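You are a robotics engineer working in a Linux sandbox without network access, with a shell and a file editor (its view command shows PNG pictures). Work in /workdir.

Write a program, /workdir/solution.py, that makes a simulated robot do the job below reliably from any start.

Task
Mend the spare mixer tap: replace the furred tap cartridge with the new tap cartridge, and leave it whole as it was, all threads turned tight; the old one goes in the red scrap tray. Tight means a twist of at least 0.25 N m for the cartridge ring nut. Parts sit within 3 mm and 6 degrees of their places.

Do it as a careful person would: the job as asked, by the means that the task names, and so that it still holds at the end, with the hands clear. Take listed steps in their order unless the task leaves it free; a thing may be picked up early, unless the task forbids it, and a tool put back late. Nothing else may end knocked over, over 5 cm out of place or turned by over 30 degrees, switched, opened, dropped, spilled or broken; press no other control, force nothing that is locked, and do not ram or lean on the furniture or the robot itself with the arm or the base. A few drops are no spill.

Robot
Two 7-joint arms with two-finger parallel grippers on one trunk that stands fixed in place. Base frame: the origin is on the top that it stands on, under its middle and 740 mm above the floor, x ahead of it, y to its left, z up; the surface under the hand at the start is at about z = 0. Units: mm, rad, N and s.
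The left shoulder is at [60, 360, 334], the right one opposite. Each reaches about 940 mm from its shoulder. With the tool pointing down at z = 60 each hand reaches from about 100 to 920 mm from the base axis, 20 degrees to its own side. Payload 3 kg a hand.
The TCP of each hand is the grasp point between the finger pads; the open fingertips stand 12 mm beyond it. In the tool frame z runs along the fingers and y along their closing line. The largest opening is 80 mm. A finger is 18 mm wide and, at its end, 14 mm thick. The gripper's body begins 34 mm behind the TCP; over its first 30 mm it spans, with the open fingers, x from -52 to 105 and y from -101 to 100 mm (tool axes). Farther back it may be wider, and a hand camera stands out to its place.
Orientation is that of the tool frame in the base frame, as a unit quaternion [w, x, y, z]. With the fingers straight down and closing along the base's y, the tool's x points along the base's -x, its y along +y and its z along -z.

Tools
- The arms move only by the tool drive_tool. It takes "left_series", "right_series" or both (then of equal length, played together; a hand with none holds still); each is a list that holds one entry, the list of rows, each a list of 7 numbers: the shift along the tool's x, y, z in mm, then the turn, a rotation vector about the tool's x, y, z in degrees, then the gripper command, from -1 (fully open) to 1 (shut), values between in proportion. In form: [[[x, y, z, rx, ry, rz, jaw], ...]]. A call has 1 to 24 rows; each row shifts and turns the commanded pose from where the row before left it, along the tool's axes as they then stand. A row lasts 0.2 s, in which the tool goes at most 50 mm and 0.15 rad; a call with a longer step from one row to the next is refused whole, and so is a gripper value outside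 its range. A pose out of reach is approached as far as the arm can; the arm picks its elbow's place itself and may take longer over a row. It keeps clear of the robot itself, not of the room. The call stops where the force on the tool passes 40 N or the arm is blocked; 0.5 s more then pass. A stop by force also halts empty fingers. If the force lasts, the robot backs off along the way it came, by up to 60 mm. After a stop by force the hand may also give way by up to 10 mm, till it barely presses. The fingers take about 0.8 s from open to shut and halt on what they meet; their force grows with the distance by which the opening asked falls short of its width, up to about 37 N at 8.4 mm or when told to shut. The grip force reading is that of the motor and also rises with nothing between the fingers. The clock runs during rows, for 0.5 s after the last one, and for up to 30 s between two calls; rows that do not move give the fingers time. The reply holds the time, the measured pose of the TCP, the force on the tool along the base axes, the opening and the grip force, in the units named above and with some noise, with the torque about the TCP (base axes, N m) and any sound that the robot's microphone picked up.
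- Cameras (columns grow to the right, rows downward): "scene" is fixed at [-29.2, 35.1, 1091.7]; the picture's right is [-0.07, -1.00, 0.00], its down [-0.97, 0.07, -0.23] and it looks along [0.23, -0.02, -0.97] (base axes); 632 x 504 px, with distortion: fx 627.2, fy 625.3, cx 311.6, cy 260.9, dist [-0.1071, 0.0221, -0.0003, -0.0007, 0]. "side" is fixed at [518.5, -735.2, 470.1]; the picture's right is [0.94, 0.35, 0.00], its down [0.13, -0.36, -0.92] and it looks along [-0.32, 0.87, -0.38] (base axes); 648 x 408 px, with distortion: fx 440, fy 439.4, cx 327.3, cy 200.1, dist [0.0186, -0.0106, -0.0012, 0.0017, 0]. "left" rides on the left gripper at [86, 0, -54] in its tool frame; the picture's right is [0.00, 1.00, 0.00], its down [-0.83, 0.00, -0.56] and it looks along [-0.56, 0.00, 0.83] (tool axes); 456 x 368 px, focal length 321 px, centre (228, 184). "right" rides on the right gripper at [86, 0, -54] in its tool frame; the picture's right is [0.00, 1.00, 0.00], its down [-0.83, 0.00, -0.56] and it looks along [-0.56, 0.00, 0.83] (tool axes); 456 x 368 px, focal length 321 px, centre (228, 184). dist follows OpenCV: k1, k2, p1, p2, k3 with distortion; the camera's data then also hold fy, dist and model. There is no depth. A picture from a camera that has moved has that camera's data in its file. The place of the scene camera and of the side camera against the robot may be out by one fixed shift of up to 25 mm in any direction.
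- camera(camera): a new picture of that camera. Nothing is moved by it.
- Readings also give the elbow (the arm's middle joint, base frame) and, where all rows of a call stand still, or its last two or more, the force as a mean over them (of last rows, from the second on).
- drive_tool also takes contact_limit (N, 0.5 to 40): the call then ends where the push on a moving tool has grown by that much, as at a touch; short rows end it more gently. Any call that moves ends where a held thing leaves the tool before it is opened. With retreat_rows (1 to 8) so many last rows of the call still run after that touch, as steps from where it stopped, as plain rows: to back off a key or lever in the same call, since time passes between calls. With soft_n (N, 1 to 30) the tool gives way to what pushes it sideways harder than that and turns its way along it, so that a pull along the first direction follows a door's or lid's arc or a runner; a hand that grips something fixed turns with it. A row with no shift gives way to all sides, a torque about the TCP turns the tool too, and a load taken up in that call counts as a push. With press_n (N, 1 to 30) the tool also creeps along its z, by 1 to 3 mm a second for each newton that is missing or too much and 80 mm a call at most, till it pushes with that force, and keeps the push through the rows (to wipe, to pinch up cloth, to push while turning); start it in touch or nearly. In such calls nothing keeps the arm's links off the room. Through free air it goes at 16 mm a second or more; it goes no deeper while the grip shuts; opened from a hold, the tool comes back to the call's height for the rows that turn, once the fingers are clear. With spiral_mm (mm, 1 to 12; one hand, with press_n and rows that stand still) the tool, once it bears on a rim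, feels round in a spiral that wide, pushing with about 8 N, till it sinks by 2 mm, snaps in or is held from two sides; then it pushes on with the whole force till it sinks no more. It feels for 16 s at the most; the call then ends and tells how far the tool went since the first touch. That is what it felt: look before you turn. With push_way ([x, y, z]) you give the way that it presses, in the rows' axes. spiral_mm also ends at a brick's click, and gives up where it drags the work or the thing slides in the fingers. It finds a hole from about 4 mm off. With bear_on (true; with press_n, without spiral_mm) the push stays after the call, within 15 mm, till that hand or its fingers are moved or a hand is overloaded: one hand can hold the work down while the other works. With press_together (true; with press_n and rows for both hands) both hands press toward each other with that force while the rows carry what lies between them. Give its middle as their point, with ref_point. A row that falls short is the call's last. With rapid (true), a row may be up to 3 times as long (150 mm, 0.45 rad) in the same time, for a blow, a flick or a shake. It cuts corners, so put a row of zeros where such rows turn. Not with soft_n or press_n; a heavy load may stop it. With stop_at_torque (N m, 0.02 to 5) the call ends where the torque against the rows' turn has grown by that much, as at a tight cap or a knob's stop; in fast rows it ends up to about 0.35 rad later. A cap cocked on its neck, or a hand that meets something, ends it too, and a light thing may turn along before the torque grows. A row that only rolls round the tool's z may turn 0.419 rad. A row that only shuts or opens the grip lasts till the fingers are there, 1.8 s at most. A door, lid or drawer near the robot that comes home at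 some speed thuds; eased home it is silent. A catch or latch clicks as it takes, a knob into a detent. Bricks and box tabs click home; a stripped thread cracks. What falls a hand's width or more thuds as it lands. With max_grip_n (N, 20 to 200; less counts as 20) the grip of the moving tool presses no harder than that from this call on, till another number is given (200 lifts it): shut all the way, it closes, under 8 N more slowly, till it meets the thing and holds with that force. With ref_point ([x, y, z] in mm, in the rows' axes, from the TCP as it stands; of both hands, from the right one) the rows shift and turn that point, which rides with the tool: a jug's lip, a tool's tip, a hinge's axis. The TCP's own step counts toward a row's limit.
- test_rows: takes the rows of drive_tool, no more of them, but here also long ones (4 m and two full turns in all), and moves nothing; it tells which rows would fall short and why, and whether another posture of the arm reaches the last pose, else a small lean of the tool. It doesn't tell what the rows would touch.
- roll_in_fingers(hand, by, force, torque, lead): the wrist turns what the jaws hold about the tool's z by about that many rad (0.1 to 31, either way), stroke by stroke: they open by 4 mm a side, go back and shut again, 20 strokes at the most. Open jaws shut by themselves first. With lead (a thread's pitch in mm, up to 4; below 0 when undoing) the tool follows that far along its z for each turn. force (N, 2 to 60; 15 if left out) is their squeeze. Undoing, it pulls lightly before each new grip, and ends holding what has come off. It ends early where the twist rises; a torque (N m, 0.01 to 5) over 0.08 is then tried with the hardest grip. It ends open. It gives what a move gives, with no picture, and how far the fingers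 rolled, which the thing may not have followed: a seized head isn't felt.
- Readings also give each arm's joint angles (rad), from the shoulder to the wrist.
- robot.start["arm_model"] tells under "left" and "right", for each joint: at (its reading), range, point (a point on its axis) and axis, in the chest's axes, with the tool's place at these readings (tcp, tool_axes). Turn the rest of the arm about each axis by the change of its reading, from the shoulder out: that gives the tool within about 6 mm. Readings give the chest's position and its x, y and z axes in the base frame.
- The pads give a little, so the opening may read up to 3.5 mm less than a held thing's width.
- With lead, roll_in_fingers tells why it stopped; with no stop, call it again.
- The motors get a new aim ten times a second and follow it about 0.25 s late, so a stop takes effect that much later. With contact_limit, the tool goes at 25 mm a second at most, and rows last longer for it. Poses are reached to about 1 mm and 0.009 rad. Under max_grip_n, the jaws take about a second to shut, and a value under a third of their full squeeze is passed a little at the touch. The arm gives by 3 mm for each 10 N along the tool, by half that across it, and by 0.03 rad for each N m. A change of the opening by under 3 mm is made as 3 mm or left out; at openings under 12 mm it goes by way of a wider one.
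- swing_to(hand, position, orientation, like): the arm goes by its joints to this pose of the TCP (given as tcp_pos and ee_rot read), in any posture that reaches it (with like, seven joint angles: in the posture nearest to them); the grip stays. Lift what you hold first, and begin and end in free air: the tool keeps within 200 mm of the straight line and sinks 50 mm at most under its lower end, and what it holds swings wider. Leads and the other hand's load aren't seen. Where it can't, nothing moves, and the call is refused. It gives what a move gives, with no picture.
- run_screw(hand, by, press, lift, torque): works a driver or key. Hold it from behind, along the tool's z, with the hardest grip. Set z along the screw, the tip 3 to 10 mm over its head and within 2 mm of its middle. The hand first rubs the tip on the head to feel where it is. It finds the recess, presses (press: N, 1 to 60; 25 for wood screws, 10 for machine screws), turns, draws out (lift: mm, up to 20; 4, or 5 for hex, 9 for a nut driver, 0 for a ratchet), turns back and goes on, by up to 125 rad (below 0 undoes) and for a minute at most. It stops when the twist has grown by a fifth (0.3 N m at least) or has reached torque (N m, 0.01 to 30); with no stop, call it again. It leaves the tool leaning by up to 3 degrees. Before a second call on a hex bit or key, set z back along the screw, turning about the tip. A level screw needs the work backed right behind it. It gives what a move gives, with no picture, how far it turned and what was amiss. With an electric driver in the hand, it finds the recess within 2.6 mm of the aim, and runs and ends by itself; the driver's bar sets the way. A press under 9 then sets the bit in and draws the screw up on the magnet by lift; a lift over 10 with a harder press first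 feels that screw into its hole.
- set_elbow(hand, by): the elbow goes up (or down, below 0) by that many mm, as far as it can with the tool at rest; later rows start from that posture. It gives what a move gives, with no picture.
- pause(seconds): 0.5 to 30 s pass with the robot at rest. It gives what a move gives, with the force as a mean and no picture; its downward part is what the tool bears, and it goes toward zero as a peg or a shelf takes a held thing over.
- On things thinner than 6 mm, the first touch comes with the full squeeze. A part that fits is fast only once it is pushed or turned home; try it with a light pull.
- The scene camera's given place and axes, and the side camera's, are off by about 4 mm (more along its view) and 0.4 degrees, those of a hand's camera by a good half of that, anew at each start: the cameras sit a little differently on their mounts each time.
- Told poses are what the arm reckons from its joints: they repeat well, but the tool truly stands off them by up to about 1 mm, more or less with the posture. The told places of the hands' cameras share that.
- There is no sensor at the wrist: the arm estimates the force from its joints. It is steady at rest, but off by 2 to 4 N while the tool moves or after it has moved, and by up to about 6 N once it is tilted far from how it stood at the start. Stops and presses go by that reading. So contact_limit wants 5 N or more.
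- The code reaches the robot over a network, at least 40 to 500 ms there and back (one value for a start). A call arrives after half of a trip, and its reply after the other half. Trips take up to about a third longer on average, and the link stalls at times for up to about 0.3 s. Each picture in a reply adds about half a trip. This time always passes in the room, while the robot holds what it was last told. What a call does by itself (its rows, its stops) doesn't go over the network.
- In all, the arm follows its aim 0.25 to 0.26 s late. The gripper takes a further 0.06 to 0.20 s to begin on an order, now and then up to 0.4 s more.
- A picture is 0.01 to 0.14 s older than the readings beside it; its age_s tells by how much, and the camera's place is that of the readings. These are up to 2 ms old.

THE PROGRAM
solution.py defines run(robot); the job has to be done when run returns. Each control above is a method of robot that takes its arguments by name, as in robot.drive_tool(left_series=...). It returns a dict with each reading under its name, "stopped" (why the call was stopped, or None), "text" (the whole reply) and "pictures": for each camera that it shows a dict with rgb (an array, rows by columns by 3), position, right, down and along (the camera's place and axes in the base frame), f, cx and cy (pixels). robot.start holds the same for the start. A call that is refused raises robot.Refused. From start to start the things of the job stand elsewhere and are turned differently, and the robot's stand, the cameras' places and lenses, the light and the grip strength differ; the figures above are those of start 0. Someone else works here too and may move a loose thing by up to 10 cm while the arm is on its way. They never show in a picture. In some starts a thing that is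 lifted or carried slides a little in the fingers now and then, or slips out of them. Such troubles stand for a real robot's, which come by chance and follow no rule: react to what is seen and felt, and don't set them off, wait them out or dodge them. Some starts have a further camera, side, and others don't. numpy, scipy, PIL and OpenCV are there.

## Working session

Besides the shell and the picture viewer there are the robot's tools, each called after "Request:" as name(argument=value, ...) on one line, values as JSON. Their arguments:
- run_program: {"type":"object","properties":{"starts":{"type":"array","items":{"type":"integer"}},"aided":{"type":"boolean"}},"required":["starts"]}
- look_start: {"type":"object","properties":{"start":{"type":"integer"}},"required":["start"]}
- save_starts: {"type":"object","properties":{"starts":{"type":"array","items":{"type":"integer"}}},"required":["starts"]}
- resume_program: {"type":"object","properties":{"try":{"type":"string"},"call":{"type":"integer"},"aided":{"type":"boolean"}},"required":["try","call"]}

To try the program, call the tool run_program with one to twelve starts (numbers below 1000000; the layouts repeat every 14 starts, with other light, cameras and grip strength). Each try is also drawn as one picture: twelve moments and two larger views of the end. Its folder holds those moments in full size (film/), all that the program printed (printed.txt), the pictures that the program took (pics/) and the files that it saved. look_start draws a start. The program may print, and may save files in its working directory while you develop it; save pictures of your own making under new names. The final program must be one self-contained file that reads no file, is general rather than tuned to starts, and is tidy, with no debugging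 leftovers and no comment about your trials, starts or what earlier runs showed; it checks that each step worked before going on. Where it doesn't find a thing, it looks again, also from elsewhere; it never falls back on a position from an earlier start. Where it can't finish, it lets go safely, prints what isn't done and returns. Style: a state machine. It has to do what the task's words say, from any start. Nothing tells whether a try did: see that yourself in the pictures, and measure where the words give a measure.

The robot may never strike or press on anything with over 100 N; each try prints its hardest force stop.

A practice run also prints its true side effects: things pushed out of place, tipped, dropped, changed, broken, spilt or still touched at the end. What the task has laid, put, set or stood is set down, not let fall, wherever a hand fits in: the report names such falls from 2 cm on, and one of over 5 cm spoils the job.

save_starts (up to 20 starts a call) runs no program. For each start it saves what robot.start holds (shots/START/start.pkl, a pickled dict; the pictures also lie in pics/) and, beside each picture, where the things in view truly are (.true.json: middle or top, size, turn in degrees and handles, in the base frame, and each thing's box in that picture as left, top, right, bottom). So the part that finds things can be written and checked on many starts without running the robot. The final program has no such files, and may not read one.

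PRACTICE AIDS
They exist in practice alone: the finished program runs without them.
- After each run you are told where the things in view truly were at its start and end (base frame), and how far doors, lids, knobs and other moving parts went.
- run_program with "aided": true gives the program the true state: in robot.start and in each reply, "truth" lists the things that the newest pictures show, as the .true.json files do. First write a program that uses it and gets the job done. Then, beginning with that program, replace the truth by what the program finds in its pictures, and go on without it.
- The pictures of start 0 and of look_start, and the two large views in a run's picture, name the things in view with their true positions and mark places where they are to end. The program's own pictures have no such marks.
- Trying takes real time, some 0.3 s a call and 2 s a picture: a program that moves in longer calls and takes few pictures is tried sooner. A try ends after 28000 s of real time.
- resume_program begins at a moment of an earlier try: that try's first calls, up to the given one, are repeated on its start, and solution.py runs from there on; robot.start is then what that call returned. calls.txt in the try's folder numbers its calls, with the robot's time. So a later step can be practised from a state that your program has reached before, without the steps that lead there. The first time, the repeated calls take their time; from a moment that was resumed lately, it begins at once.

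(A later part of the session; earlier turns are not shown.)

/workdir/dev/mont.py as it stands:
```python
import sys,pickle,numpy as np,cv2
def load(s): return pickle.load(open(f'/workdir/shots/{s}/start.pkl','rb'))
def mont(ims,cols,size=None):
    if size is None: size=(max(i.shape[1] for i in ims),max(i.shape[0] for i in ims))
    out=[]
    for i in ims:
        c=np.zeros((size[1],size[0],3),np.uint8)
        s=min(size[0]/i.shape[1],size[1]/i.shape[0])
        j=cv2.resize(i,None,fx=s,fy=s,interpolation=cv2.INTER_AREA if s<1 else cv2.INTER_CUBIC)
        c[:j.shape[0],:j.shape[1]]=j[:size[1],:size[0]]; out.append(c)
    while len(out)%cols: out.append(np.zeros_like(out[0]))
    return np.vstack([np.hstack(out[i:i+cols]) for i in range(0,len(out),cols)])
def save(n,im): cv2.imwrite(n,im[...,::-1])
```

View /workdir/dev/m2.png

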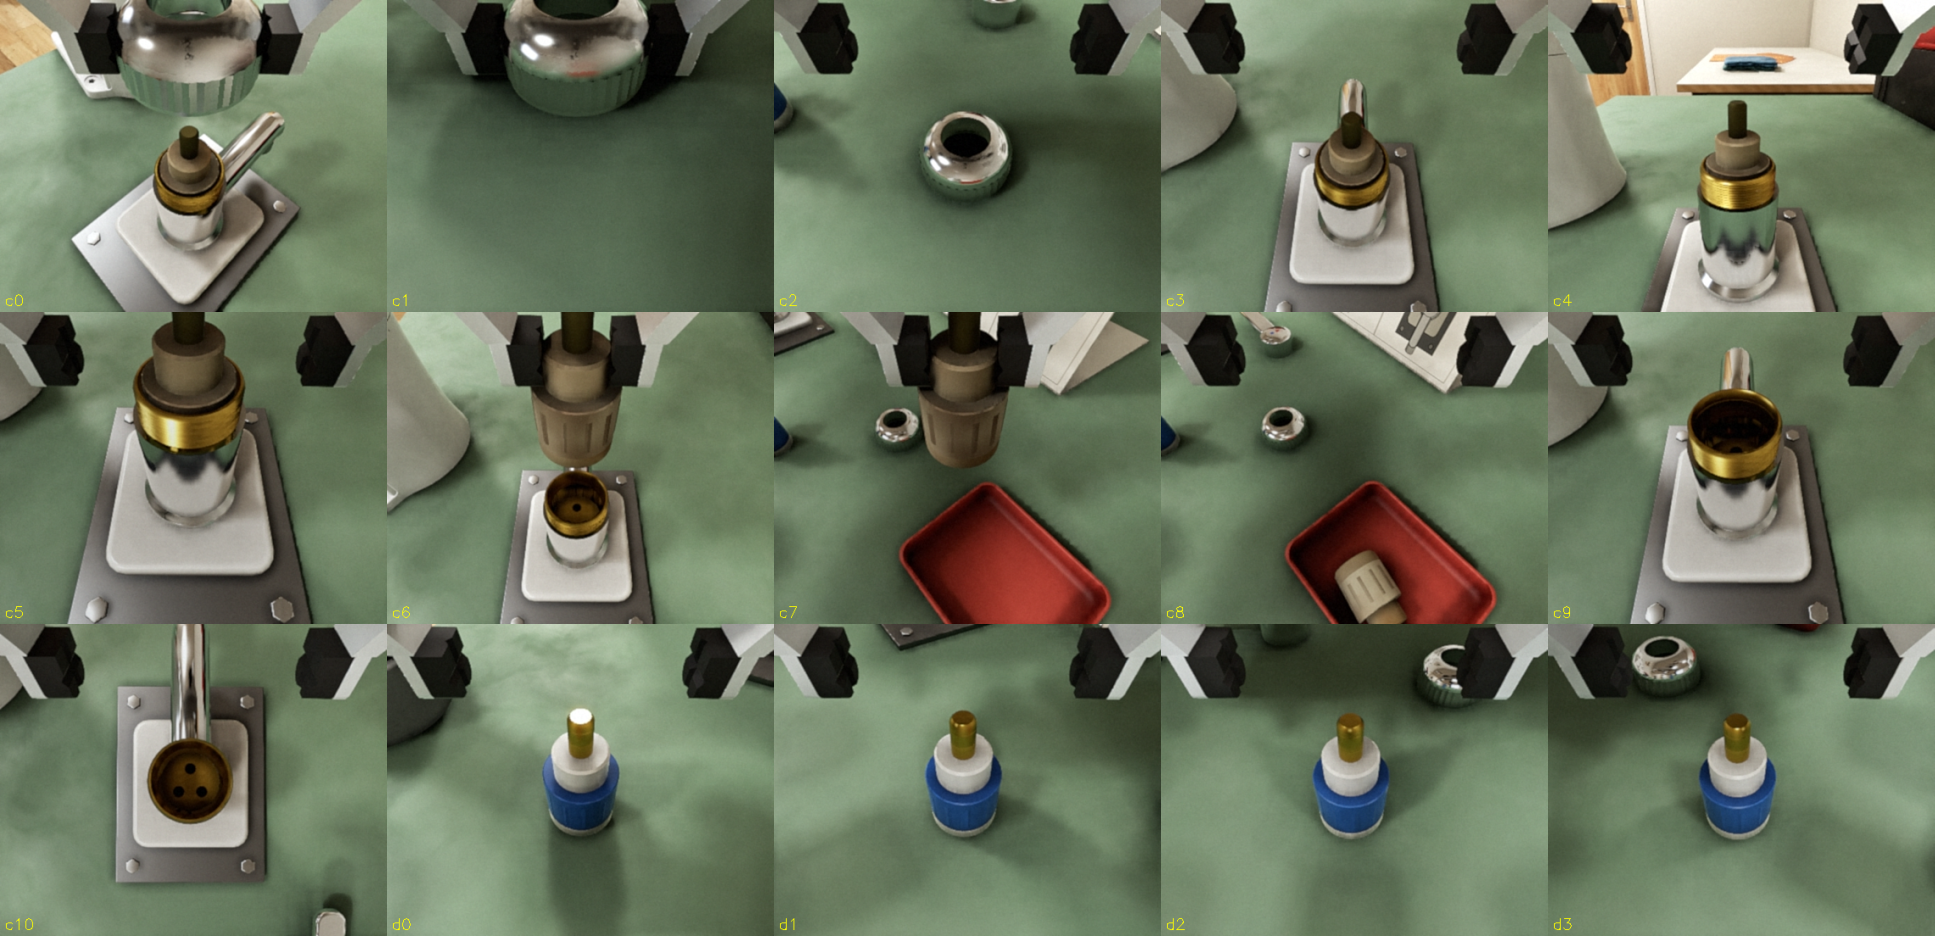

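View /workdir/dev/m1.png

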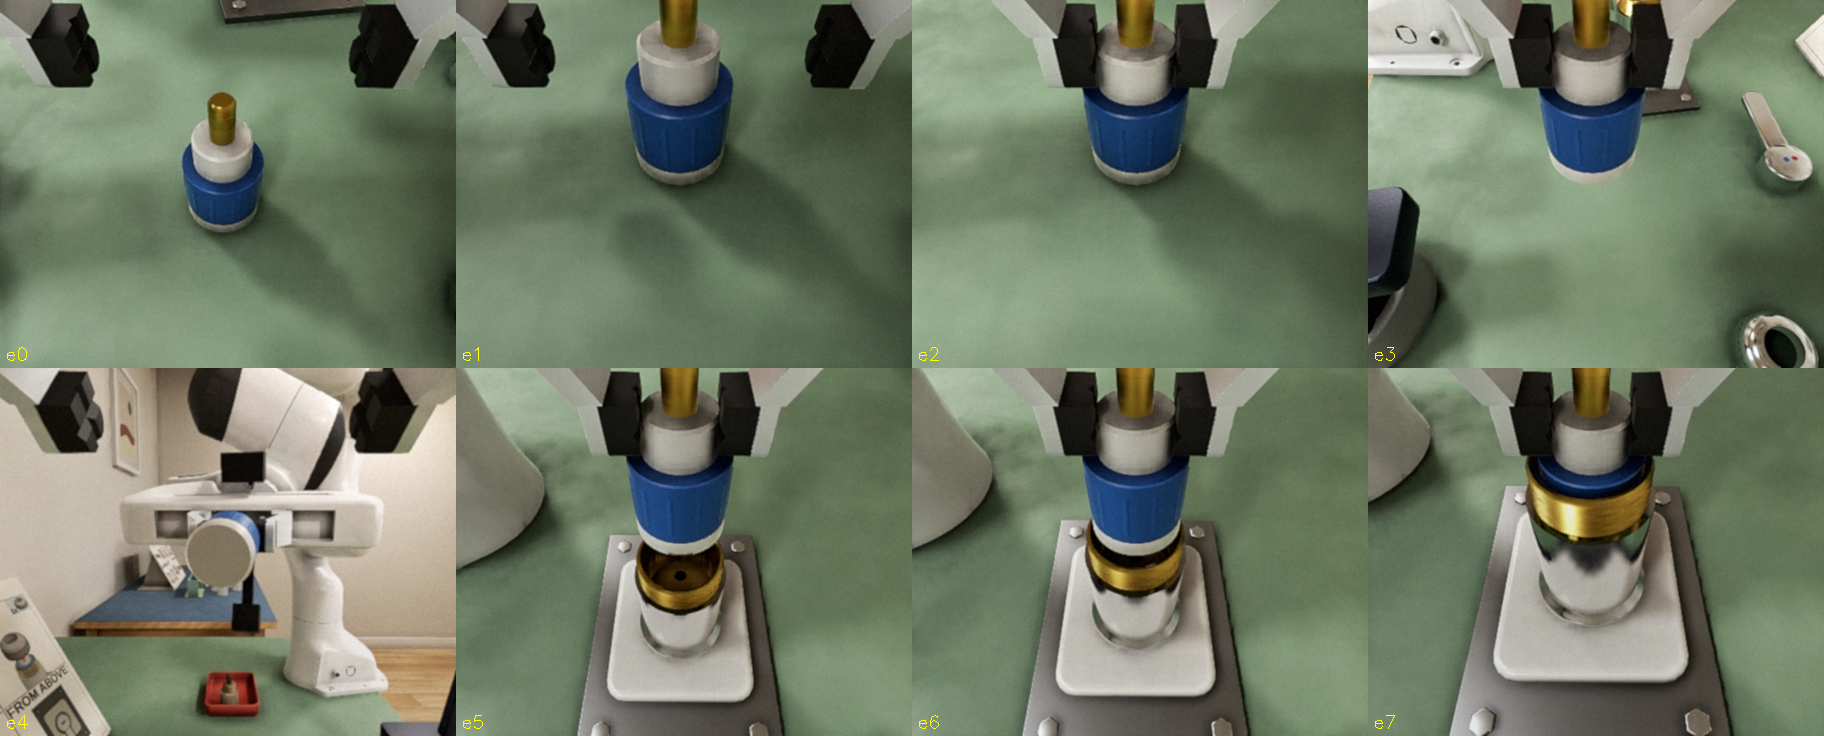

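```bash
cd /workdir; python3 - <<'E'
import sys; sys.path.insert(0,'dev')
from mont import *
import numpy as np
np.set_printoptions(precision=3,suppress=True,linewidth=200)
ims=[load(s)['pictures']['side']['rgb'] for s in (0,1,2,3,7,11)]
save('dev/m2.png',mont(ims,3,(648,440)))
s=load(0)
for h in('left','right'):
    m=s['arm_model'][h]
    for k in m: print(h,k,np.array(m[k]).tolist() if not isinstance(m[k],str) else m[k])
for i in range(14):
    s=load(i); p=s['pictures']
    print(i,p['scene']['position'],p['scene']['along'],p['side']['position'],np.array(s['arm_model']['right']['point'][0]),np.array(s['arm_model']['left']['point'][0]), s['chest position'])
E
python3 - <<'E'
import pickle,glob,numpy as np
np.set_printoptions(precision=2,suppress=True,linewidth=200)
for f in sorted(glob.glob('/workdir/runs/00[356]*/*.pkl'))[::2]:
    d=pickle.load(open(f,'rb'))['rd']; print(f[-18:],d['right_tcp_pos'],d['right_joint angles'],d['right_elbow'])
E
```

```text
left at [-0.21764, -0.6716, -0.06981, 2.48378, -0.04468, 1.3282, -0.26145]
left range [[-2.86234, 2.86234], [-1.72788, 1.72788], [-2.86234, 2.86234], [0.10472, 3.03687], [-2.86234, 2.86234], [-0.57596, 3.12414], [-3.64774, 2.07694]]
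left point [[60.0, 360.0, 0.0], [60.0, 360.0, 0.0], [-132.0, 317.6, 247.4], [-70.3, 337.1, 298.6], [307.9, 442.1, 286.5], [307.9, 442.1, 286.5], [392.9, 464.9, 179.5]]
left axis [[0.0, 0.0, -1.0], [-0.2159, 0.9764, 0.0], [0.6076, 0.1343, -0.7828], [-0.2686, 0.9623, -0.0434], [-0.9378, -0.251, 0.2399], [-0.2585, 0.966, 0.0], [-0.0002, -0.0001, 1.0]]
left slides [False, False, False, False, False, False, False]
left tcp [393.0, 464.9, 79.5]
left tool_axes [[-1.0, 0.0, -0.0002], [0.0, 1.0, 0.0001], [0.0002, 0.0001, -1.0]]
right at [0.56269, -0.09198, 0.08727, 1.92283, 0.00785, 1.31004, 0.64717]
right range [[-2.86234, 2.86234], [-1.72788, 1.72788], [-2.86234, 2.86234], [0.10472, 3.03687], [-2.86234, 2.86234], [-0.57596, 3.12414], [-3.64774, 2.07694]]
right point [[60.0, -360.0, 0.0], [60.0, -360.0, 0.0], [35.4, -375.5, 314.7], [100.8, -325.7, 322.2], [413.3, -88.5, 303.1], [413.3, -88.5, 303.1], [483.5, -35.4, 196.1]]
right axis [[0.0, 0.0, 1.0], [-0.5335, 0.8458, 0.0], [-0.0777, -0.049, 0.9958], [-0.605, 0.7962, -0.008], [0.7706, 0.5829, -0.2575], [-0.6034, 0.7975, -0.0004], [0.0005, -0.0001, -1.0]]
right slides [False, False, False, False, False, False, False]
right tcp [483.6, -35.4, 96.1]
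right tool_axes [[-1.0, -0.0006, -0.0005], [-0.0006, 1.0, -0.0001], [0.0005, -0.0001, -1.0]]
0 [ -29.2   35.1 1091.7] [ 0.231 -0.017 -0.973] [ 518.5 -735.2  470.1] [  60. -360.    0.] [ 60. 360.   0.] [-0.1, 0.2, 333.9]
1 [ 119.7  228.5 1031.1] [ 0.254 -0.037 -0.967] [ 601.1 1022.4  486.1] [  60. -360.    0.] [ 60. 360.   0.] [0.1, 0.1, 334.1]
2 [ 173.4   -1.6 1459.4] [-0.012  0.025 -1.   ] [ 103.7 -725.4  463.1] [  60. -360.    0.] [ 60. 360.   0.] [0.0, -0.1, 334.1]
3 [ 275.8   99.6 1126.2] [-0.12  -0.043 -0.992] [-868.6 1763.3 1099.5] [  60. -360.    0.] [ 60. 360.   0.] [-0.1, 0.0, 334.0]
4 [ -35.1 -115.4 1046. ] [ 0.249  0.267 -0.931] [  622.3 -1403.5   712.5] [  60. -360.    0.] [ 60. 360.   0.] [0.2, 0.0, 333.8]
5 [ -49.2  105.2 1074.4] [ 0.328 -0.081 -0.941] [323.5 879.9 564.6] [  60. -360.    0.] [ 60. 360.   0.] [0.1, 0.1, 334.0]
6 [ 167.1   59.  1083.2] [ 0.035 -0.044 -0.998] [  93.1 1120.3  399.2] [  60. -360.    0.] [ 60. 360.   0.] [0.1, 0.1, 334.2]
7 [-130.3 -145.6 1035.2] [ 0.397  0.128 -0.909] [-448.9  490.5  424.2] [  60. -360.    0.] [ 60. 360.   0.] [-0.2, 0.0, 334.1]
8 [  13.6  -25.7 1092.4] [ 0.193  0.068 -0.979] [ 198.7 -783.1  388.5] [  60. -360.    0.] [ 60. 360.   0.] [-0.0, -0.0, 333.8]
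9 [-176.2  162.8 1314.6] [ 0.342  0.046 -0.939] [224.5 993.6 466.3] [  60. -360.    0.] [ 60. 360.   0.] [0.2, -0.2, 333.7]
10 [ 113.9   99.  1120.6] [ 0.051 -0.065 -0.997] [-379.4 1149.1  438.4] [  60. -360.    0.] [ 60. 360.   0.] [-0.0, -0.1, 334.2]
11 [342.5 180.3 991.6] [-0.128  0.187 -0.974] [-438.1  100.6  364.4] [  60. -360.    0.] [ 60. 360.   0.] [-0.1, 0.0, 333.9]
12 [ 179.    77.3 1086.6] [ 0.024 -0.015 -1.   ] [-355.6 -447.   520.5] [  60. -360.    0.] [ 60. 360.   0.] [0.0, 0.1, 334.0]
13 [ -55.1  113.2 1077.9] [ 0.306 -0.154 -0.939] [ 606.3 -675.2  535.1] [  60. -360.    0.] [ 60. 360.   0.] [0.1, 0.1, 334.3]
/003_start0/a1.pkl [260.4, 240.4, 190.2] [0.953, 0.438, 0.321, 1.871, -0.176, 0.867, -0.206] [158.1, -177.8, 586.9]
/003_start0/a2.pkl [259.9, 239.7, 128.1] [1.004, 0.534, 0.262, 1.899, -0.206, 0.733, -0.194] [165.0, -155.0, 565.9]
/003_start0/a4.pkl [260.5, 239.6, 200.4] [0.972, 0.414, 0.298, 1.876, -0.15, 0.873, -0.223] [151.9, -182.0, 591.7]
/003_start0/a6.pkl [360.6, 59.0, 99.7] [0.731, 0.323, 0.202, 2.344, -0.127, 0.483, -0.534] [179.9, -229.0, 608.0]
/003_start0/a8.pkl [260.2, 196.9, 166.0] [0.548, 0.368, 0.66, 2.381, 0.082, -0.019, -0.536] [183.1, -226.1, 605.1]
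/005_start0/c0.pkl [260.2, 240.4, 180.2] [0.728, 0.501, 0.569, 1.878, -0.351, 0.86, -0.883] [189.0, -185.1, 578.1]
005_start0/c10.pkl [259.8, 278.5, 138.4] [0.829, 1.443, 1.393, 0.829, -1.316, 2.096, 0.084] [212.8, -73.2, 360.0]
/005_start0/c3.pkl [260.0, 241.0, 169.9] [0.735, 0.52, 0.56, 1.876, -0.363, 0.848, -0.093] [192.0, -181.0, 573.1]
/005_start0/c5.pkl [259.8, 240.5, 107.9] [0.787, 0.627, 0.494, 1.88, -0.424, 0.742, -0.052] [205.1, -160.0, 548.0]
/005_start0/c7.pkl [261.1, -216.6, 178.7] [-0.372, -1.719, 1.349, 3.037, 1.36, 1.754, -1.122] [-204.0, -170.0, 305.1]
/005_start0/c9.pkl [261.2, 239.7, 129.1] [0.56, 0.682, 0.754, 1.862, -0.609, 0.848, 0.058] [238.0, -181.1, 540.8]
/005_start0/d1.pkl [177.4, 5.8, 83.8] [-0.438, 1.407, 1.433, 2.635, -1.613, 1.361, 1.15] [378.9, -419.0, 374.1]
/005_start0/d3.pkl [177.7, -16.4, 83.5] [2.091, 0.101, -0.777, 2.826, 0.302, 0.255, 2.065] [65.1, -252.9, 643.1]
/006_start0/e1.pkl [171.1, -5.3, 50.1] [2.117, 0.309, -0.66, 2.724, 0.838, 0.253, -0.738] [21.0, -198.8, 615.2]
/006_start0/e3.pkl [170.2, -4.6, 199.7] [2.159, -0.489, -0.969, 2.756, -0.59, 0.771, 0.3] [176.0, -411.0, 634.9]
/006_start0/e5.pkl [259.6, 240.2, 169.9] [0.593, 0.576, 0.724, 1.869, -0.492, 0.881, -0.012] [214.9, -189.0, 565.0]
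/006_start0/e7.pkl [260.3, 240.7, 111.7] [0.646, 0.674, 0.649, 1.871, -0.567, 0.784, 0.031] [228.2, -170.0, 540.0]
```

View /workdir/dev/m2.png

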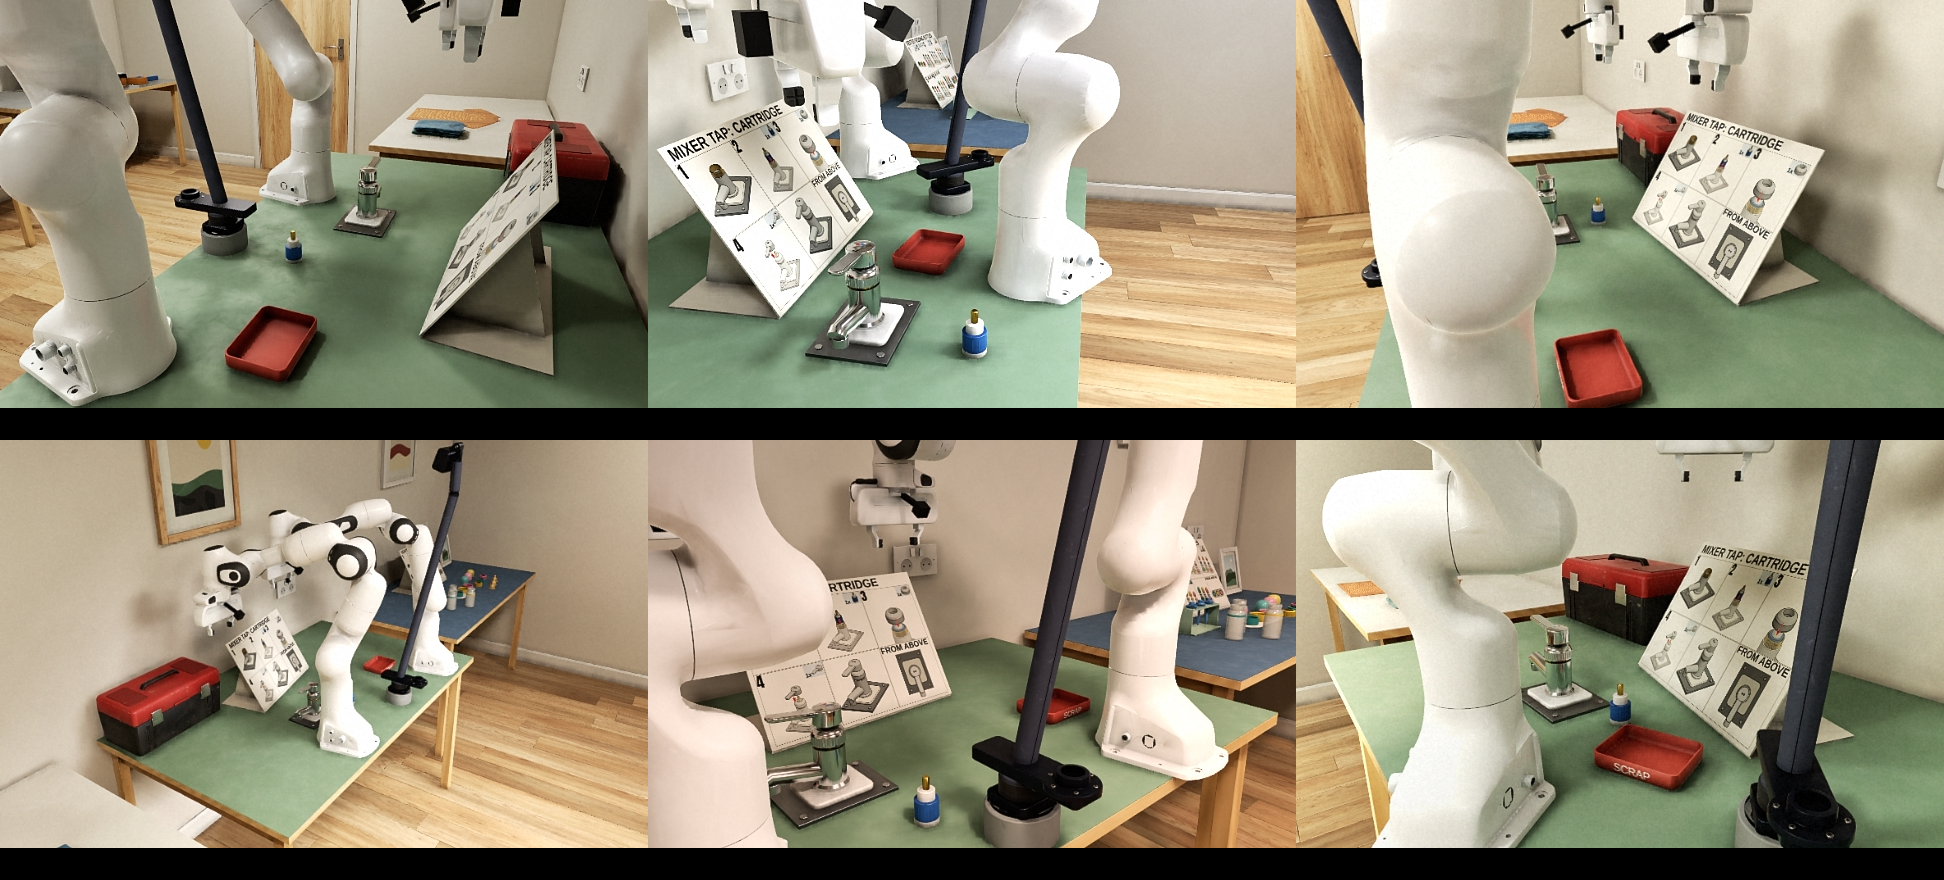

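```bash
cd /workdir; for r in 010 011 012; do echo == $r; sed -n '/^def run/,$p' runs/${r}_start0/solution.py | cut -c1-220; cut -c1-170 runs/${r}_start0/printed.txt | sed -E 's/ r\[[^]]*\]//' | tail -32; done; ls runs/005_start0/pics | head
```

```text
== 010
def run(robot):
    b=Bot(robot); h='right'
    assert robot.start['right_opening']>45
    b.move(h,[260,240,110],step=10)
    b.swing(h,[260,240,112],down(135))
    b.move(h,[260,240,99],step=2,still=3)
    r=b.drive(h,[[0,0,1.5/32,0,0,11.25,1]]*8,'turn',stop_at_torque=0.7)
    z=94.
    for i in range(15):
        b.drive(h,[[0,0,0,0,0,0,-.7]]+[[0,0,0,0,0,-22.5,-.7]]*4,'back'); b.jaw[h]=-.7
        z-=.375; b.move(h,[260,240,z],down(135),step=3)
        b.grip(h,1.)
        r=b.drive(h,[[0,0,1.5/32,0,0,11.25,1]]*8+[[0,0,0,0,0,0,1]]*2,'turn',stop_at_torque=0.7)
        if i>8 or r['stopped']: b.pic(h,'f5')
        if r['stopped']: break
    b.drive(h,[[0,0,0,0,0,0,1]]*4,'hold')
    for i in range(8):
        r=b.drive(h,[[0,0,0,0,0,1,1]]+[[0,0,0,0,0,0,1]]*4,'more')
        if i%2: b.pic(h,'f6')
    b.grip(h,-1.); b.move(h,[260,240,180]); b.swing(h,[360,60,180],down(90))
    b.move(h,[360,60,50]); b.move(h,[360,60,14.5],step=8,still=3); b.grip(h,1.); b.pic(h,'f7')
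    for p in ([360,60,30],[360,200,30],[360,200,150],[260,240,150]):
        if b.move(h,p)['stopped']: return
    b.pic(h,'f8')
    for z in range(146,112,-2): 
        r=b.move(h,[260,240,z],step=2,still=3)
        if r['stopped'] or r['right_mean force'][2]>28: break
    b.pic(h,'f9')
    for z in (126,128,130,132): b.move(h,[260,240,z],step=2,still=3)
    b.pic(h,'f9')
move           t287.5 p[359.1  61.   49.9] e[-0.9  1.  -0.1] F[0.8, 0.7, 0.9] M[0.05, 0.11, -0.06] o79.9 g0.1  
move           t289.8 p[360.3  60.5  14.5] e[ 0.3  0.5 -0. ] F[1.99, -0.25, 0.88] M[0.11, -0.03, 0.05] o79.9 g0.1  
grip           t291.6 p[360.2  60.5  14.5] e[ 0.2  0.5 -0. ] F[2.09, -0.34, 1.03] M[0.11, -0.02, 0.05] o42.0 g37.0  
     T new tap c [171.0, -5.0, 34.0] -99.0 0 | cartridge [260.0, 240.0, 96.0] 61.0 0 | mixer lev [361.0, 94.0, 16.0] 180.0 0 | furred ta [260.0, 240.0, 95.0] 178.0 0
move           t292.9 p[359.7  60.   29.7] e[-0.3  0.  -0.3] F[1.1, 0.3, 0.1] M[0.04, -0.03, -0.22] o42.0 g37.3  
move           t294.4 p[360.4 199.7  30. ] e[ 0.4 -0.3  0. ] F[1.7, -4.2, 0.6] M[0.41, 0.28, 0.35] o42.0 g37.3  
move           t295.8 p[359.1 200.3 150.2] e[-0.9  0.3  0.2] F[0.7, 1.1, -0.9] M[-0.12, 0.01, -0.12] o42.0 g36.8  
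move           t297.2 p[260.4 240.4 150.1] e[0.4 0.4 0.1] F[1.5, -0.3, -1.0] M[0.09, 0.08, -0.05] o42.0 g36.5  
     T new tap c [171.0, -5.0, 34.0] -99.0 0 | cartridge [260.0, 240.0, 96.0] 61.0 0 | mixer lev [261.0, 274.0, 151.0] 180.0 0 | furred ta [260.0, 240.0, 95.0] 178.0 0
move           t299.4 p[259.7 240.2 146. ] e[-0.3  0.2  0. ] F[1.22, 0.75, -0.62] M[-0.04, 0.1, -0.09] o42.0 g36.7  
move           t300.9 p[259.5 240.4 144.1] e[-0.5  0.4  0.1] F[1.33, 1.07, -0.24] M[-0.17, 0.24, -0.05] o42.0 g37.1  
move           t302.5 p[259.5 240.4 141.8] e[-0.5  0.4 -0.2] F[0.94, 0.91, -0.58] M[-0.15, 0.16, 0.0] o42.0 g36.9  
move           t304.1 p[259.5 240.2 139.7] e[-0.5  0.2 -0.3] F[0.93, 0.62, -0.51] M[-0.1, 0.17, -0.04] o42.0 g37.0  
move           t305.6 p[259.5 240.1 138. ] e[-0.5  0.1  0. ] F[1.43, 0.36, -1.09] M[-0.1, 0.18, -0.06] o42.0 g37.3  
move           t307.2 p[259.7 239.8 135.9] e[-0.3 -0.2 -0.1] F[1.09, -0.2, -0.51] M[-0.01, 0.09, -0.13] o42.0 g37.3  
move           t308.8 p[259.7 240.  133.9] e[-0.3  0.  -0.1] F[0.9, -0.02, -0.18] M[-0.02, 0.02, -0.08] o42.0 g36.6  
move           t310.3 p[259.9 240.  132. ] e[-0.1  0.   0. ] F[0.83, -0.35, -0.48] M[0.03, 0.0, -0.2] o42.0 g36.6  
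move           t311.9 p[259.5 240.  129.5] e[-0.5  0.  -0.5] F[1.07, -0.79, -0.78] M[0.14, 0.07, -0.08] o42.0 g37.2  
move           t313.4 p[259.5 240.1 129. ] e[-0.5  0.1  1. ] F[0.9, -0.73, 1.06] M[0.1, 0.09, -0.13] o42.0 g37.1  
move           t315.0 p[259.4 240.3 129. ] e[-0.6  0.3  3. ] F[0.14, -2.61, 6.37] M[0.08, 0.1, -0.13] o42.0 g37.1  
move           t316.6 p[259.6 240.3 129.1] e[-0.4  0.3  5.1] F[-0.68, -5.22, 10.68] M[0.07, 0.11, -0.12] o42.0 g37.4  
move           t318.1 p[259.5 240.4 129. ] e[-0.5  0.4  7. ] F[-0.98, -6.29, 12.87] M[0.06, 0.11, -0.12] o42.0 g37.0  
move           t319.7 p[259.4 240.5 129. ] e[-0.6  0.5  9. ] F[-1.71, -8.37, 17.0] M[0.05, 0.11, -0.12] o42.0 g36.8  
move           t321.2 p[259.4 240.6 128.9] e[-0.6  0.6 10.9] F[-4.31, -11.09, 21.36] M[0.03, 0.11, -0.12] o42.0 g37.3  
move           t322.8 p[259.7 240.5 127.7] e[-0.3  0.5 11.7] F[-2.71, -13.68, 25.39] M[-0.03, 0.55, 0.03] o42.0 g37.5  ['heard: snap']
move           t324.4 p[259.7 240.6 127.6] e[-0.3  0.6 13.6] F[-3.33, -14.85, 27.6] M[0.2, -0.11, -0.26] o42.0 g37.0  
     T new tap c [171.0, -5.0, 34.0] -99.0 0 | cartridge [260.0, 240.0, 96.0] 61.0 0 | mixer lev [260.0, 274.0, 130.0] 180.0 0 | furred ta [260.0, 240.0, 95.0] 178.0 0
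move           t327.3 p[259.7 240.6 127.4] e[-0.3  0.6  1.4] F[0.5, -2.08, 3.31] M[0.16, -0.43, -0.26] o42.0 g36.7  
move           t328.9 p[259.7 240.6 127.4] e[-0.3  0.6 -0.6] F[1.54, 1.07, -1.27] M[0.38, -0.03, 0.17] o42.0 g36.8  
move           t330.4 p[259.7 240.6 127.5] e[-0.3  0.6 -2.5] F[2.04, 2.02, -6.44] M[0.39, -0.15, 0.12] o42.0 g36.6  
move           t332.0 p[259.7 240.6 127.5] e[-0.3  0.6 -4.5] F[2.48, 3.23, -11.83] M[0.36, -0.45, -0.06] o42.0 g36.5  
     T new tap c [171.0, -5.0, 34.0] -99.0 0 | cartridge [260.0, 240.0, 96.0] 61.0 0 | mixer lev [260.0, 274.0, 130.0] 180.0 0 | furred ta [260.0, 240.0, 95.0] 178.0 0
== 011
def run(robot):
    b=Bot(robot); h='right'
    b.grip(h,-.7)
    b.swing(h,[260,240,91],down(135))
    b.grip(h,1.)
    b.pic(h,'f6')
    for i in range(24):
        r=b.drive(h,[[0,0,0,0,0,1.5,1]]*2+[[0,0,0,0,0,0,1]]*8,'more')
        print(r['right_joint angles'][6]); b.pic(h,'f6')
        if 'crack' in r['text']: break
-0.136
     T new tap c [171.0, -5.0, 34.0] -99.0 0 | cartridge [260.0, 240.0, 96.0] 64.0 0 | mixer lev [361.0, 94.0, 16.0] 180.0 0 | furred ta [259.0, 240.0, 94.0] 177.0 0
more           t311.1 p[259.5 240.6  94. ] e[-0.5  0.6  3. ] F[-1.99, -0.99, 8.81] M[-0.05, 0.46, 0.32] o49.3 g36.9  
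-0.087
     T new tap c [171.0, -5.0, 34.0] -99.0 0 | cartridge [260.0, 240.0, 96.0] 63.0 0 | mixer lev [361.0, 94.0, 16.0] 180.0 0 | furred ta [259.0, 240.0, 94.0] 177.0 0
more           t314.2 p[259.5 240.4  94. ] e[-0.5  0.4  3. ] F[-1.01, 1.41, 6.65] M[0.01, 0.6, 0.31] o49.4 g36.7  
-0.038
     T new tap c [171.0, -5.0, 34.0] -99.0 0 | cartridge [260.0, 240.0, 96.0] 63.0 0 | mixer lev [361.0, 94.0, 16.0] 180.0 0 | furred ta [259.0, 240.0, 94.0] 177.0 0
more           t317.4 p[259.6 240.5  94. ] e[-0.4  0.5  3. ] F[-1.91, 1.42, 7.24] M[-0.19, -0.56, -0.12] o49.4 g37.4  
0.009
     T new tap c [171.0, -5.0, 34.0] -99.0 0 | cartridge [260.0, 240.0, 96.0] 63.0 0 | mixer lev [361.0, 94.0, 16.0] 180.0 0 | furred ta [259.0, 240.0, 94.0] 176.0 0
more           t320.6 p[259.6 240.7  94. ] e[-0.4  0.7  3. ] F[-1.75, -1.97, 7.81] M[-0.13, -0.26, -0.34] o49.3 g37.3  
0.056
     T new tap c [171.0, -5.0, 34.0] -99.0 0 | cartridge [260.0, 240.0, 96.0] 63.0 0 | mixer lev [361.0, 94.0, 16.0] 180.0 0 | furred ta [259.0, 240.0, 94.0] 176.0 0
more           t323.8 p[259.6 240.6  94. ] e[-0.4  0.6  3. ] F[-0.39, 0.7, 6.83] M[0.03, -0.15, -0.1] o49.1 g36.7  
0.101
     T new tap c [171.0, -5.0, 34.0] -99.0 0 | cartridge [260.0, 240.0, 96.0] 62.0 0 | mixer lev [361.0, 94.0, 16.0] 180.0 0 | furred ta [259.0, 240.0, 94.0] 176.0 0
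more           t326.9 p[259.7 240.7  94. ] e[-0.3  0.7  3. ] F[-1.78, 1.22, 6.1] M[-0.08, -0.2, -0.21] o48.7 g35.2  
0.148
     T new tap c [171.0, -5.0, 34.0] -99.0 0 | cartridge [260.0, 240.0, 96.0] 63.0 0 | mixer lev [361.0, 94.0, 16.0] 180.0 0 | furred ta [259.0, 240.0, 94.0] 176.0 0
more           t330.0 p[259.7 240.7  94. ] e[-0.3  0.7  3. ] F[0.44, 0.27, 5.99] M[0.19, 0.41, 0.45] o48.7 g35.1  
0.183
     T new tap c [171.0, -5.0, 34.0] -99.0 0 | cartridge [260.0, 240.0, 96.0] 62.0 0 | mixer lev [361.0, 94.0, 16.0] 180.0 0 | furred ta [259.0, 240.0, 94.0] 176.0 0
more           t333.2 p[259.7 240.7  94. ] e[-0.3  0.7  3. ] F[1.2, 0.17, 6.56] M[-0.24, 0.36, 0.36] o48.7 g35.2  
0.232
     T new tap c [171.0, -5.0, 34.0] -99.0 0 | cartridge [260.0, 240.0, 96.0] 59.0 0 | mixer lev [361.0, 94.0, 16.0] 180.0 0 | furred ta [259.0, 240.0, 94.0] 176.0 0
more           t336.4 p[259.8 240.7  94. ] e[-0.2  0.7  3. ] F[1.04, 0.72, 5.62] M[0.13, 0.33, 0.58] o48.7 g35.1  
0.278
     T new tap c [171.0, -5.0, 34.0] -99.0 0 | cartridge [260.0, 240.0, 96.0] 57.0 0 | mixer lev [361.0, 94.0, 16.0] 180.0 0 | furred ta [259.0, 240.0, 94.0] 176.0 0
more           t339.6 p[259.8 240.6  94. ] e[-0.2  0.6  3. ] F[-0.2, 0.92, 6.26] M[-0.04, -0.09, 0.45] o48.7 g35.0  
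0.323
     T new tap c [171.0, -5.0, 34.0] -99.0 0 | cartridge [260.0, 240.0, 96.0] 54.0 0 | mixer lev [361.0, 94.0, 16.0] 180.0 0 | furred ta [259.0, 240.0, 94.0] 176.0 0
== 012
def run(robot):
    b=Bot(robot); h='right'
    b.grip(h,-.7)
    b.move(h,[260,240,110])
    b.swing(h,[260,240,112],down(150))
    b.move(h,[260,240,97],step=4)
    b.grip(h,1.)
    b.pic(h,'f6')
    for i in range(16):
        r=b.drive(h,[[0,0,0,0,0,2.5,1]]*4+[[0,0,0,0,0,0,1]]*3,'more')
        b.pic(h,'f6')
        if 'crack' in r['text']: break
more           t268.8 p[259.3 240.1  97.5] e[-0.7  0.1  0.5] F[-1.62, 0.23, 2.37] M[0.74, -0.33, 0.11] o48.9 g35.3  
     T new tap c [171.0, -5.0, 34.0] -99.0 0 | cartridge [260.0, 240.0, 96.0] 105.0 0 | mixer lev [361.0, 94.0, 16.0] 180.0 0 | furred ta [260.0, 239.0, 95.0] 178.0 0
more           t271.4 p[259.7 239.6  97.4] e[-0.3 -0.4  0.4] F[0.49, -0.1, 1.38] M[-0.41, 0.27, 0.36] o49.1 g36.9  
     T new tap c [171.0, -5.0, 34.0] -99.0 0 | cartridge [260.0, 240.0, 96.0] 105.0 0 | mixer lev [361.0, 94.0, 16.0] 180.0 0 | furred ta [260.0, 239.0, 95.0] 178.0 0
more           t273.9 p[259.9 239.6  97.5] e[-0.1 -0.4  0.5] F[1.8, -0.54, 1.34] M[-0.04, 0.5, -0.12] o48.9 g34.4  
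     T new tap c [171.0, -5.0, 34.0] -99.0 0 | cartridge [260.0, 240.0, 96.0] 105.0 0 | mixer lev [361.0, 94.0, 16.0] 180.0 0 | furred ta [260.0, 239.0, 95.0] 178.0 0
more           t276.5 p[260.  238.8  97.6] e[ 0.  -1.2  0.6] F[-0.59, -5.48, 3.05] M[-0.02, -0.11, 0.35] o49.1 g35.9  
     T new tap c [171.0, -5.0, 34.0] -99.0 0 | cartridge [260.0, 240.0, 96.0] 105.0 0 | mixer lev [361.0, 94.0, 16.0] 180.0 0 | furred ta [260.0, 239.0, 95.0] 178.0 0
more           t279.1 p[259.8 239.5  97.5] e[-0.2 -0.5  0.5] F[-1.77, -1.74, 1.58] M[0.08, 0.1, 0.24] o49.1 g36.2  
     T new tap c [171.0, -5.0, 34.0] -99.0 0 | cartridge [260.0, 240.0, 96.0] 105.0 0 | mixer lev [361.0, 94.0, 16.0] 180.0 0 | furred ta [260.0, 239.0, 95.0] 178.0 0
more           t281.6 p[259.7 239.8  97.5] e[-0.3 -0.2  0.5] F[-3.24, -1.96, 1.69] M[0.2, -0.29, 0.61] o48.7 g34.2  
     T new tap c [171.0, -5.0, 34.0] -99.0 0 | cartridge [260.0, 240.0, 96.0] 105.0 0 | mixer lev [361.0, 94.0, 16.0] 180.0 0 | furred ta [260.0, 239.0, 95.0] 178.0 0
more           t284.2 p[259.8 240.   97.5] e[-0.2  0.   0.5] F[-2.05, 1.41, 1.03] M[0.09, 0.14, 0.29] o49.1 g36.5  
     T new tap c [171.0, -5.0, 34.0] -99.0 0 | cartridge [260.0, 240.0, 96.0] 105.0 0 | mixer lev [361.0, 94.0, 16.0] 180.0 0 | furred ta [260.0, 239.0, 95.0] 178.0 0
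more           t286.8 p[259.7 239.9  97.5] e[-0.3 -0.1  0.5] F[-2.0, 0.45, -0.49] M[-0.02, 0.17, 0.44] o48.9 g35.0  
     T new tap c [171.0, -5.0, 34.0] -99.0 0 | cartridge [260.0, 240.0, 96.0] 105.0 0 | mixer lev [361.0, 94.0, 16.0] 180.0 0 | furred ta [260.0, 239.0, 95.0] 178.0 0
more           t289.4 p[259.8 240.   97.5] e[-0.2  0.   0.5] F[0.1, -0.04, 0.48] M[-0.1, -0.26, 0.31] o49.1 g36.3  
     T new tap c [171.0, -5.0, 34.0] -99.0 0 | cartridge [260.0, 240.0, 96.0] 105.0 0 | mixer lev [361.0, 94.0, 16.0] 180.0 0 | furred ta [260.0, 239.0, 95.0] 178.0 0
more           t292.0 p[259.3 239.3  97.4] e[-0.7 -0.7  0.4] F[-1.62, -2.8, 2.18] M[0.08, 0.14, 0.32] o48.9 g34.8  
     T new tap c [171.0, -5.0, 34.0] -99.0 0 | cartridge [260.0, 240.0, 96.0] 105.0 0 | mixer lev [361.0, 94.0, 16.0] 180.0 0 | furred ta [260.0, 239.0, 95.0] 178.0 0
more           t294.5 p[259.7 239.8  97.4] e[-0.3 -0.2  0.4] F[-1.56, 0.8, 0.4] M[0.07, -0.04, 0.34] o49.1 g36.7  
     T new tap c [171.0, -5.0, 34.0] -99.0 0 | cartridge [260.0, 240.0, 96.0] 105.0 0 | mixer lev [361.0, 94.0, 16.0] 180.0 0 | furred ta [260.0, 239.0, 95.0] 178.0 0
more           t297.1 p[260.1 240.4  97.4] e[0.1 0.4 0.4] F[0.35, 0.47, 0.89] M[-0.09, -0.08, -0.19] o48.9 g34.4  
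     T new tap c [171.0, -5.0, 34.0] -99.0 0 | cartridge [260.0, 240.0, 96.0] 105.0 0 | mixer lev [361.0, 94.0, 16.0] 180.0 0 | furred ta [260.0, 239.0, 95.0] 178.0 0
more           t299.6 p[260.3 240.4  97.4] e[0.3 0.4 0.4] F[1.54, -1.49, 2.83] M[0.13, 0.17, 0.52] o49.1 g35.0  
     T new tap c [171.0, -5.0, 34.0] -99.0 0 | cartridge [260.0, 240.0, 96.0] 105.0 0 | mixer lev [361.0, 94.0, 16.0] 180.0 0 | furred ta [260.0, 239.0, 95.0] 178.0 0
more           t302.2 p[260.2 240.2  97.3] e[0.2 0.2 0.3] F[1.4, 0.21, 0.92] M[-0.43, 0.12, -0.01] o49.1 g36.4  
     T new tap c [171.0, -5.0, 34.0] -99.0 0 | cartridge [260.0, 240.0, 96.0] 105.0 0 | mixer lev [361.0, 94.0, 16.0] 180.0 0 | furred ta [260.0, 239.0, 95.0] 178.0 0
more           t304.8 p[260.2 240.   97.3] e[0.2 0.  0.3] F[1.19, -0.47, 1.52] M[0.34, 0.18, 0.43] o48.7 g34.7  
     T new tap c [171.0, -5.0, 34.0] -99.0 0 | cartridge [260.0, 240.0, 96.0] 105.0 0 | mixer lev [361.0, 94.0, 16.0] 180.0 0 | furred ta [260.0, 239.0, 95.0] 178.0 0
more           t307.4 p[259.6 240.   97.3] e[-0.4  0.   0.3] F[-2.05, -1.24, 1.13] M[0.54, -0.06, 0.16] o49.1 g36.4  
     T new tap c [171.0, -5.0, 34.0] -99.0 0 | cartridge [260.0, 240.0, 96.0] 105.0 0 | mixer lev [361.0, 94.0, 16.0] 180.0 0 | furred ta [260.0, 239.0, 95.0] 178.0 0
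062_right.json
062_right.png
068_right.json
068_right.png
072_right.json
072_right.png
075_right.json
075_right.png
077_right.json
077_right.png
```

```bash
cd /workdir; df -h . | tail -1; du -sh runs; cat runs/005_start0/pics/062_right.json; echo; head -c 600 runs/005_start0/calls.txt; python3 - <<'E'
import pickle
d=pickle.load(open('/workdir/runs/005_start0/c3.pkl','rb'))
print({k:v for k,v in d['pic'].items() if k!='rgb'}); print(d['truth']); print(d['rd'].keys())
E
```

```text
/dev/vda        252G  1.6G   80G   2% /
140M	runs
{"position": [320.0, 179.1, 234.4], "right": [-0.7077, -0.7065, -0.0035], "down": [-0.5862, 0.5844, 0.5612], "along": [-0.3944, 0.3993, -0.8276], "f": 320.9, "cx": 228.0, "cy": 184.0, "age_s": 0.04}
1 3.1 s drive_tool
2 4.6 s drive_tool
3 4.9 s camera
4 6.8 s drive_tool
5 7.7 s drive_tool
6 8.0 s camera
7 10.3 s drive_tool
8 10.6 s camera
9 12.3 s drive_tool
10 13.8 s drive_tool
11 15.4 s drive_tool
12 17.0 s drive_tool
13 18.5 s drive_tool
14 20.1 s drive_tool
15 21.8 s drive_tool
16 22.1 s camera
17 24.8 s drive_tool
18 27.1 s drive_tool
19 29.4 s drive_tool
20 29.7 s camera
21 31.6 s drive_tool
22 32.7 s drive_tool
23 33.0 s camera
24 34.5 s drive_tool
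25 36.3 s drive_tool
26 36.5 s camera
27 38.2 s drive_tool
28 38.5 s camera
29 40.2 s drive_tool
30 41.9 s drive_tool
31 42.9 s drive_t{'position': array([259. , 153.8, 223.8]), 'right': array([-1.    , -0.0024, -0.0028]), 'down': array([-0.0036,  0.8259,  0.5638]), 'along': array([ 0.0009,  0.5638, -0.8259]), 'f': 320.9, 'cx': 228.0, 'cy': 184.0, 'age_s': 0.046}
[{'name': 'new tap cartridge', 'centre': [171.0, -5.0, 34.0], 'size': [35.0, 35.0, 68.0], 'yaw': -99.0, 'tilt': 0, 'foot_top_z': [0.0, 68.0]}, {'name': 'cartridge ring nut', 'centre': [281.0, -80.0, 13.0], 'size': [50.0, 50.0, 25.0], 'yaw': 135.0, 'tilt': 0, 'foot_top_z': [0.0, 25.0]}, {'name': 'mixer lever', 'centre': [361.0, 94.0, 16.0], 'size': [42.0, 110.0, 32.0], 'yaw': 180.0, 'tilt': 0, 'foot_top_z': [0.0, 32.0]}, {'name': 'furred tap cartridge', 'centre': [260.0, 240.0, 95.0], 'size': [35.0, 35.0, 68.0], 'yaw': 180.0, 'tilt': 0, 'foot_top_z': [61.0, 129.0]}, {'name': 'scrap dish', 'top': [255.0, -260.0, 4.0], 'size': [124.0, 94.0], 'yaw': -90.0}, {'name': 'leaflet', 'centre': [572.0, 45.0, 133.0], 'size': [420.0, 193.0, 265.0], 'yaw': -94.0, 'tilt': 0, 'foot_top_z': [0.0, 265.0]}, {'name': 'hobby tool box lid', 'centre': [684.0, 590.0, 167.0], 'handles': [[578.0, 590.0, 131.0]], 'moves': 'turns', 'axis': [0.0, 1.0, 0.0], 'pivot': [791.0, 590.0, 125.0], 'now': -0.0, 'shut_open': [0.0, 105.0]}]
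dict_keys(['stopped', 'text', 't', 'left_tcp_pos', 'left_ee_rot', 'left_wrist_force', 'left_ft_torque', 'left_opening', 'left_gripper_force', 'left_joint angles', 'left_elbow', 'right_tcp_pos', 'right_ee_rot', 'right_wrist_force', 'right_ft_torque', 'right_opening', 'right_gripper_force', 'right_joint angles', 'right_elbow', "right joints allow a turn about the tool's z of", 'chest position', 'chest axes'])
```

Request:
save_starts(starts=[14,15,16,17,18,19,20,21,22,23,24,25,26,27,28,29,30,31,32,33])

```text
shots/14: start.pkl, pics/000_scene.true.json, pics/000_right.true.json, pics/000_left.true.json, pics/000_side.true.json
shots/15: start.pkl, pics/000_scene.true.json, pics/000_right.true.json, pics/000_left.true.json, pics/000_side.true.json
shots/16: start.pkl, pics/000_scene.true.json, pics/000_right.true.json, pics/000_left.true.json, pics/000_side.true.json
shots/17: start.pkl, pics/000_scene.true.json, pics/000_right.true.json, pics/000_left.true.json, pics/000_side.true.json
shots/18: start.pkl, pics/000_scene.true.json, pics/000_right.true.json, pics/000_left.true.json, pics/000_side.true.json
shots/19: start.pkl, pics/000_scene.true.json, pics/000_right.true.json, pics/000_left.true.json, pics/000_side.true.json
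shots/20: start.pkl, pics/000_scene.true.json, pics/000_right.true.json, pics/000_left.true.json, pics/000_side.true.json
shots/21: start.pkl, pics/000_scene.true.json, pics/000_right.true.json, pics/000_left.true.json, pics/000_side.true.json
shots/22: start.pkl, pics/000_scene.true.json, pics/000_right.true.json, pics/000_left.true.json, pics/000_side.true.json
shots/23: start.pkl, pics/000_scene.true.json, pics/000_right.true.json, pics/000_left.true.json, pics/000_side.true.json
shots/24: start.pkl, pics/000_scene.true.json, pics/000_right.true.json, pics/000_left.true.json, pics/000_side.true.json
shots/25: start.pkl, pics/000_scene.true.json, pics/000_right.true.json, pics/000_left.true.json, pics/000_side.true.json
shots/26: start.pkl, pics/000_scene.true.json, pics/000_right.true.json, pics/000_left.true.json, pics/000_side.true.json
shots/27: start.pkl, pics/000_scene.true.json, pics/000_right.true.json, pics/000_left.true.json, pics/000_side.true.json
shots/28: start.pkl, pics/000_scene.true.json, pics/000_right.true.json, pics/000_left.true.json, pics/000_side.true.json
shots/29: start.pkl, pics/000_scene.true.json, pics/000_right.true.json, pics/000_left.true.json, pics/000_side.true.json
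shots/30: start.pkl, pics/000_scene.true.json, pics/000_right.true.json, pics/000_left.true.json, pics/000_side.true.json
shots/31: start.pkl, pics/000_scene.true.json, pics/000_right.true.json, pics/000_left.true.json, pics/000_side.true.json
shots/32: start.pkl, pics/000_scene.true.json, pics/000_right.true.json, pics/000_left.true.json, pics/000_side.true.json
shots/33: start.pkl, pics/000_scene.true.json, pics/000_right.true.json, pics/000_left.true.json, pics/000_side.true.json
```

Request:
save_starts(starts=[34,35,36,37,38,39,40,41,42,43,44,45,46,47,48,49,50,51,52,53])

```text
shots/34: start.pkl, pics/000_scene.true.json, pics/000_right.true.json, pics/000_left.true.json, pics/000_side.true.json
shots/35: start.pkl, pics/000_scene.true.json, pics/000_right.true.json, pics/000_left.true.json, pics/000_side.true.json
shots/36: start.pkl, pics/000_scene.true.json, pics/000_right.true.json, pics/000_left.true.json, pics/000_side.true.json
shots/37: start.pkl, pics/000_scene.true.json, pics/000_right.true.json, pics/000_left.true.json, pics/000_side.true.json
shots/38: start.pkl, pics/000_scene.true.json, pics/000_right.true.json, pics/000_left.true.json, pics/000_side.true.json
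shots/39: start.pkl, pics/000_scene.true.json, pics/000_right.true.json, pics/000_left.true.json, pics/000_side.true.json
shots/40: start.pkl, pics/000_scene.true.json, pics/000_right.true.json, pics/000_left.true.json, pics/000_side.true.json
shots/41: start.pkl, pics/000_scene.true.json, pics/000_right.true.json, pics/000_left.true.json, pics/000_side.true.json
shots/42: start.pkl, pics/000_scene.true.json, pics/000_right.true.json, pics/000_left.true.json, pics/000_side.true.json
shots/43: start.pkl, pics/000_scene.true.json, pics/000_right.true.json, pics/000_left.true.json, pics/000_side.true.json
shots/44: start.pkl, pics/000_scene.true.json, pics/000_right.true.json, pics/000_left.true.json, pics/000_side.true.json
shots/45: start.pkl, pics/000_scene.true.json, pics/000_right.true.json, pics/000_left.true.json, pics/000_side.true.json
shots/46: start.pkl, pics/000_scene.true.json, pics/000_right.true.json, pics/000_left.true.json, pics/000_side.true.json
shots/47: start.pkl, pics/000_scene.true.json, pics/000_right.true.json, pics/000_left.true.json, pics/000_side.true.json
shots/48: start.pkl, pics/000_scene.true.json, pics/000_right.true.json, pics/000_left.true.json, pics/000_side.true.json
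shots/49: start.pkl, pics/000_scene.true.json, pics/000_right.true.json, pics/000_left.true.json, pics/000_side.true.json
shots/50: start.pkl, pics/000_scene.true.json, pics/000_right.true.json, pics/000_left.true.json, pics/000_side.true.json
shots/51: start.pkl, pics/000_scene.true.json, pics/000_right.true.json, pics/000_left.true.json, pics/000_side.true.json
shots/52: start.pkl, pics/000_scene.true.json, pics/000_right.true.json, pics/000_left.true.json, pics/000_side.true.json
shots/53: start.pkl, pics/000_scene.true.json, pics/000_right.true.json, pics/000_left.true.json, pics/000_side.true.json
```

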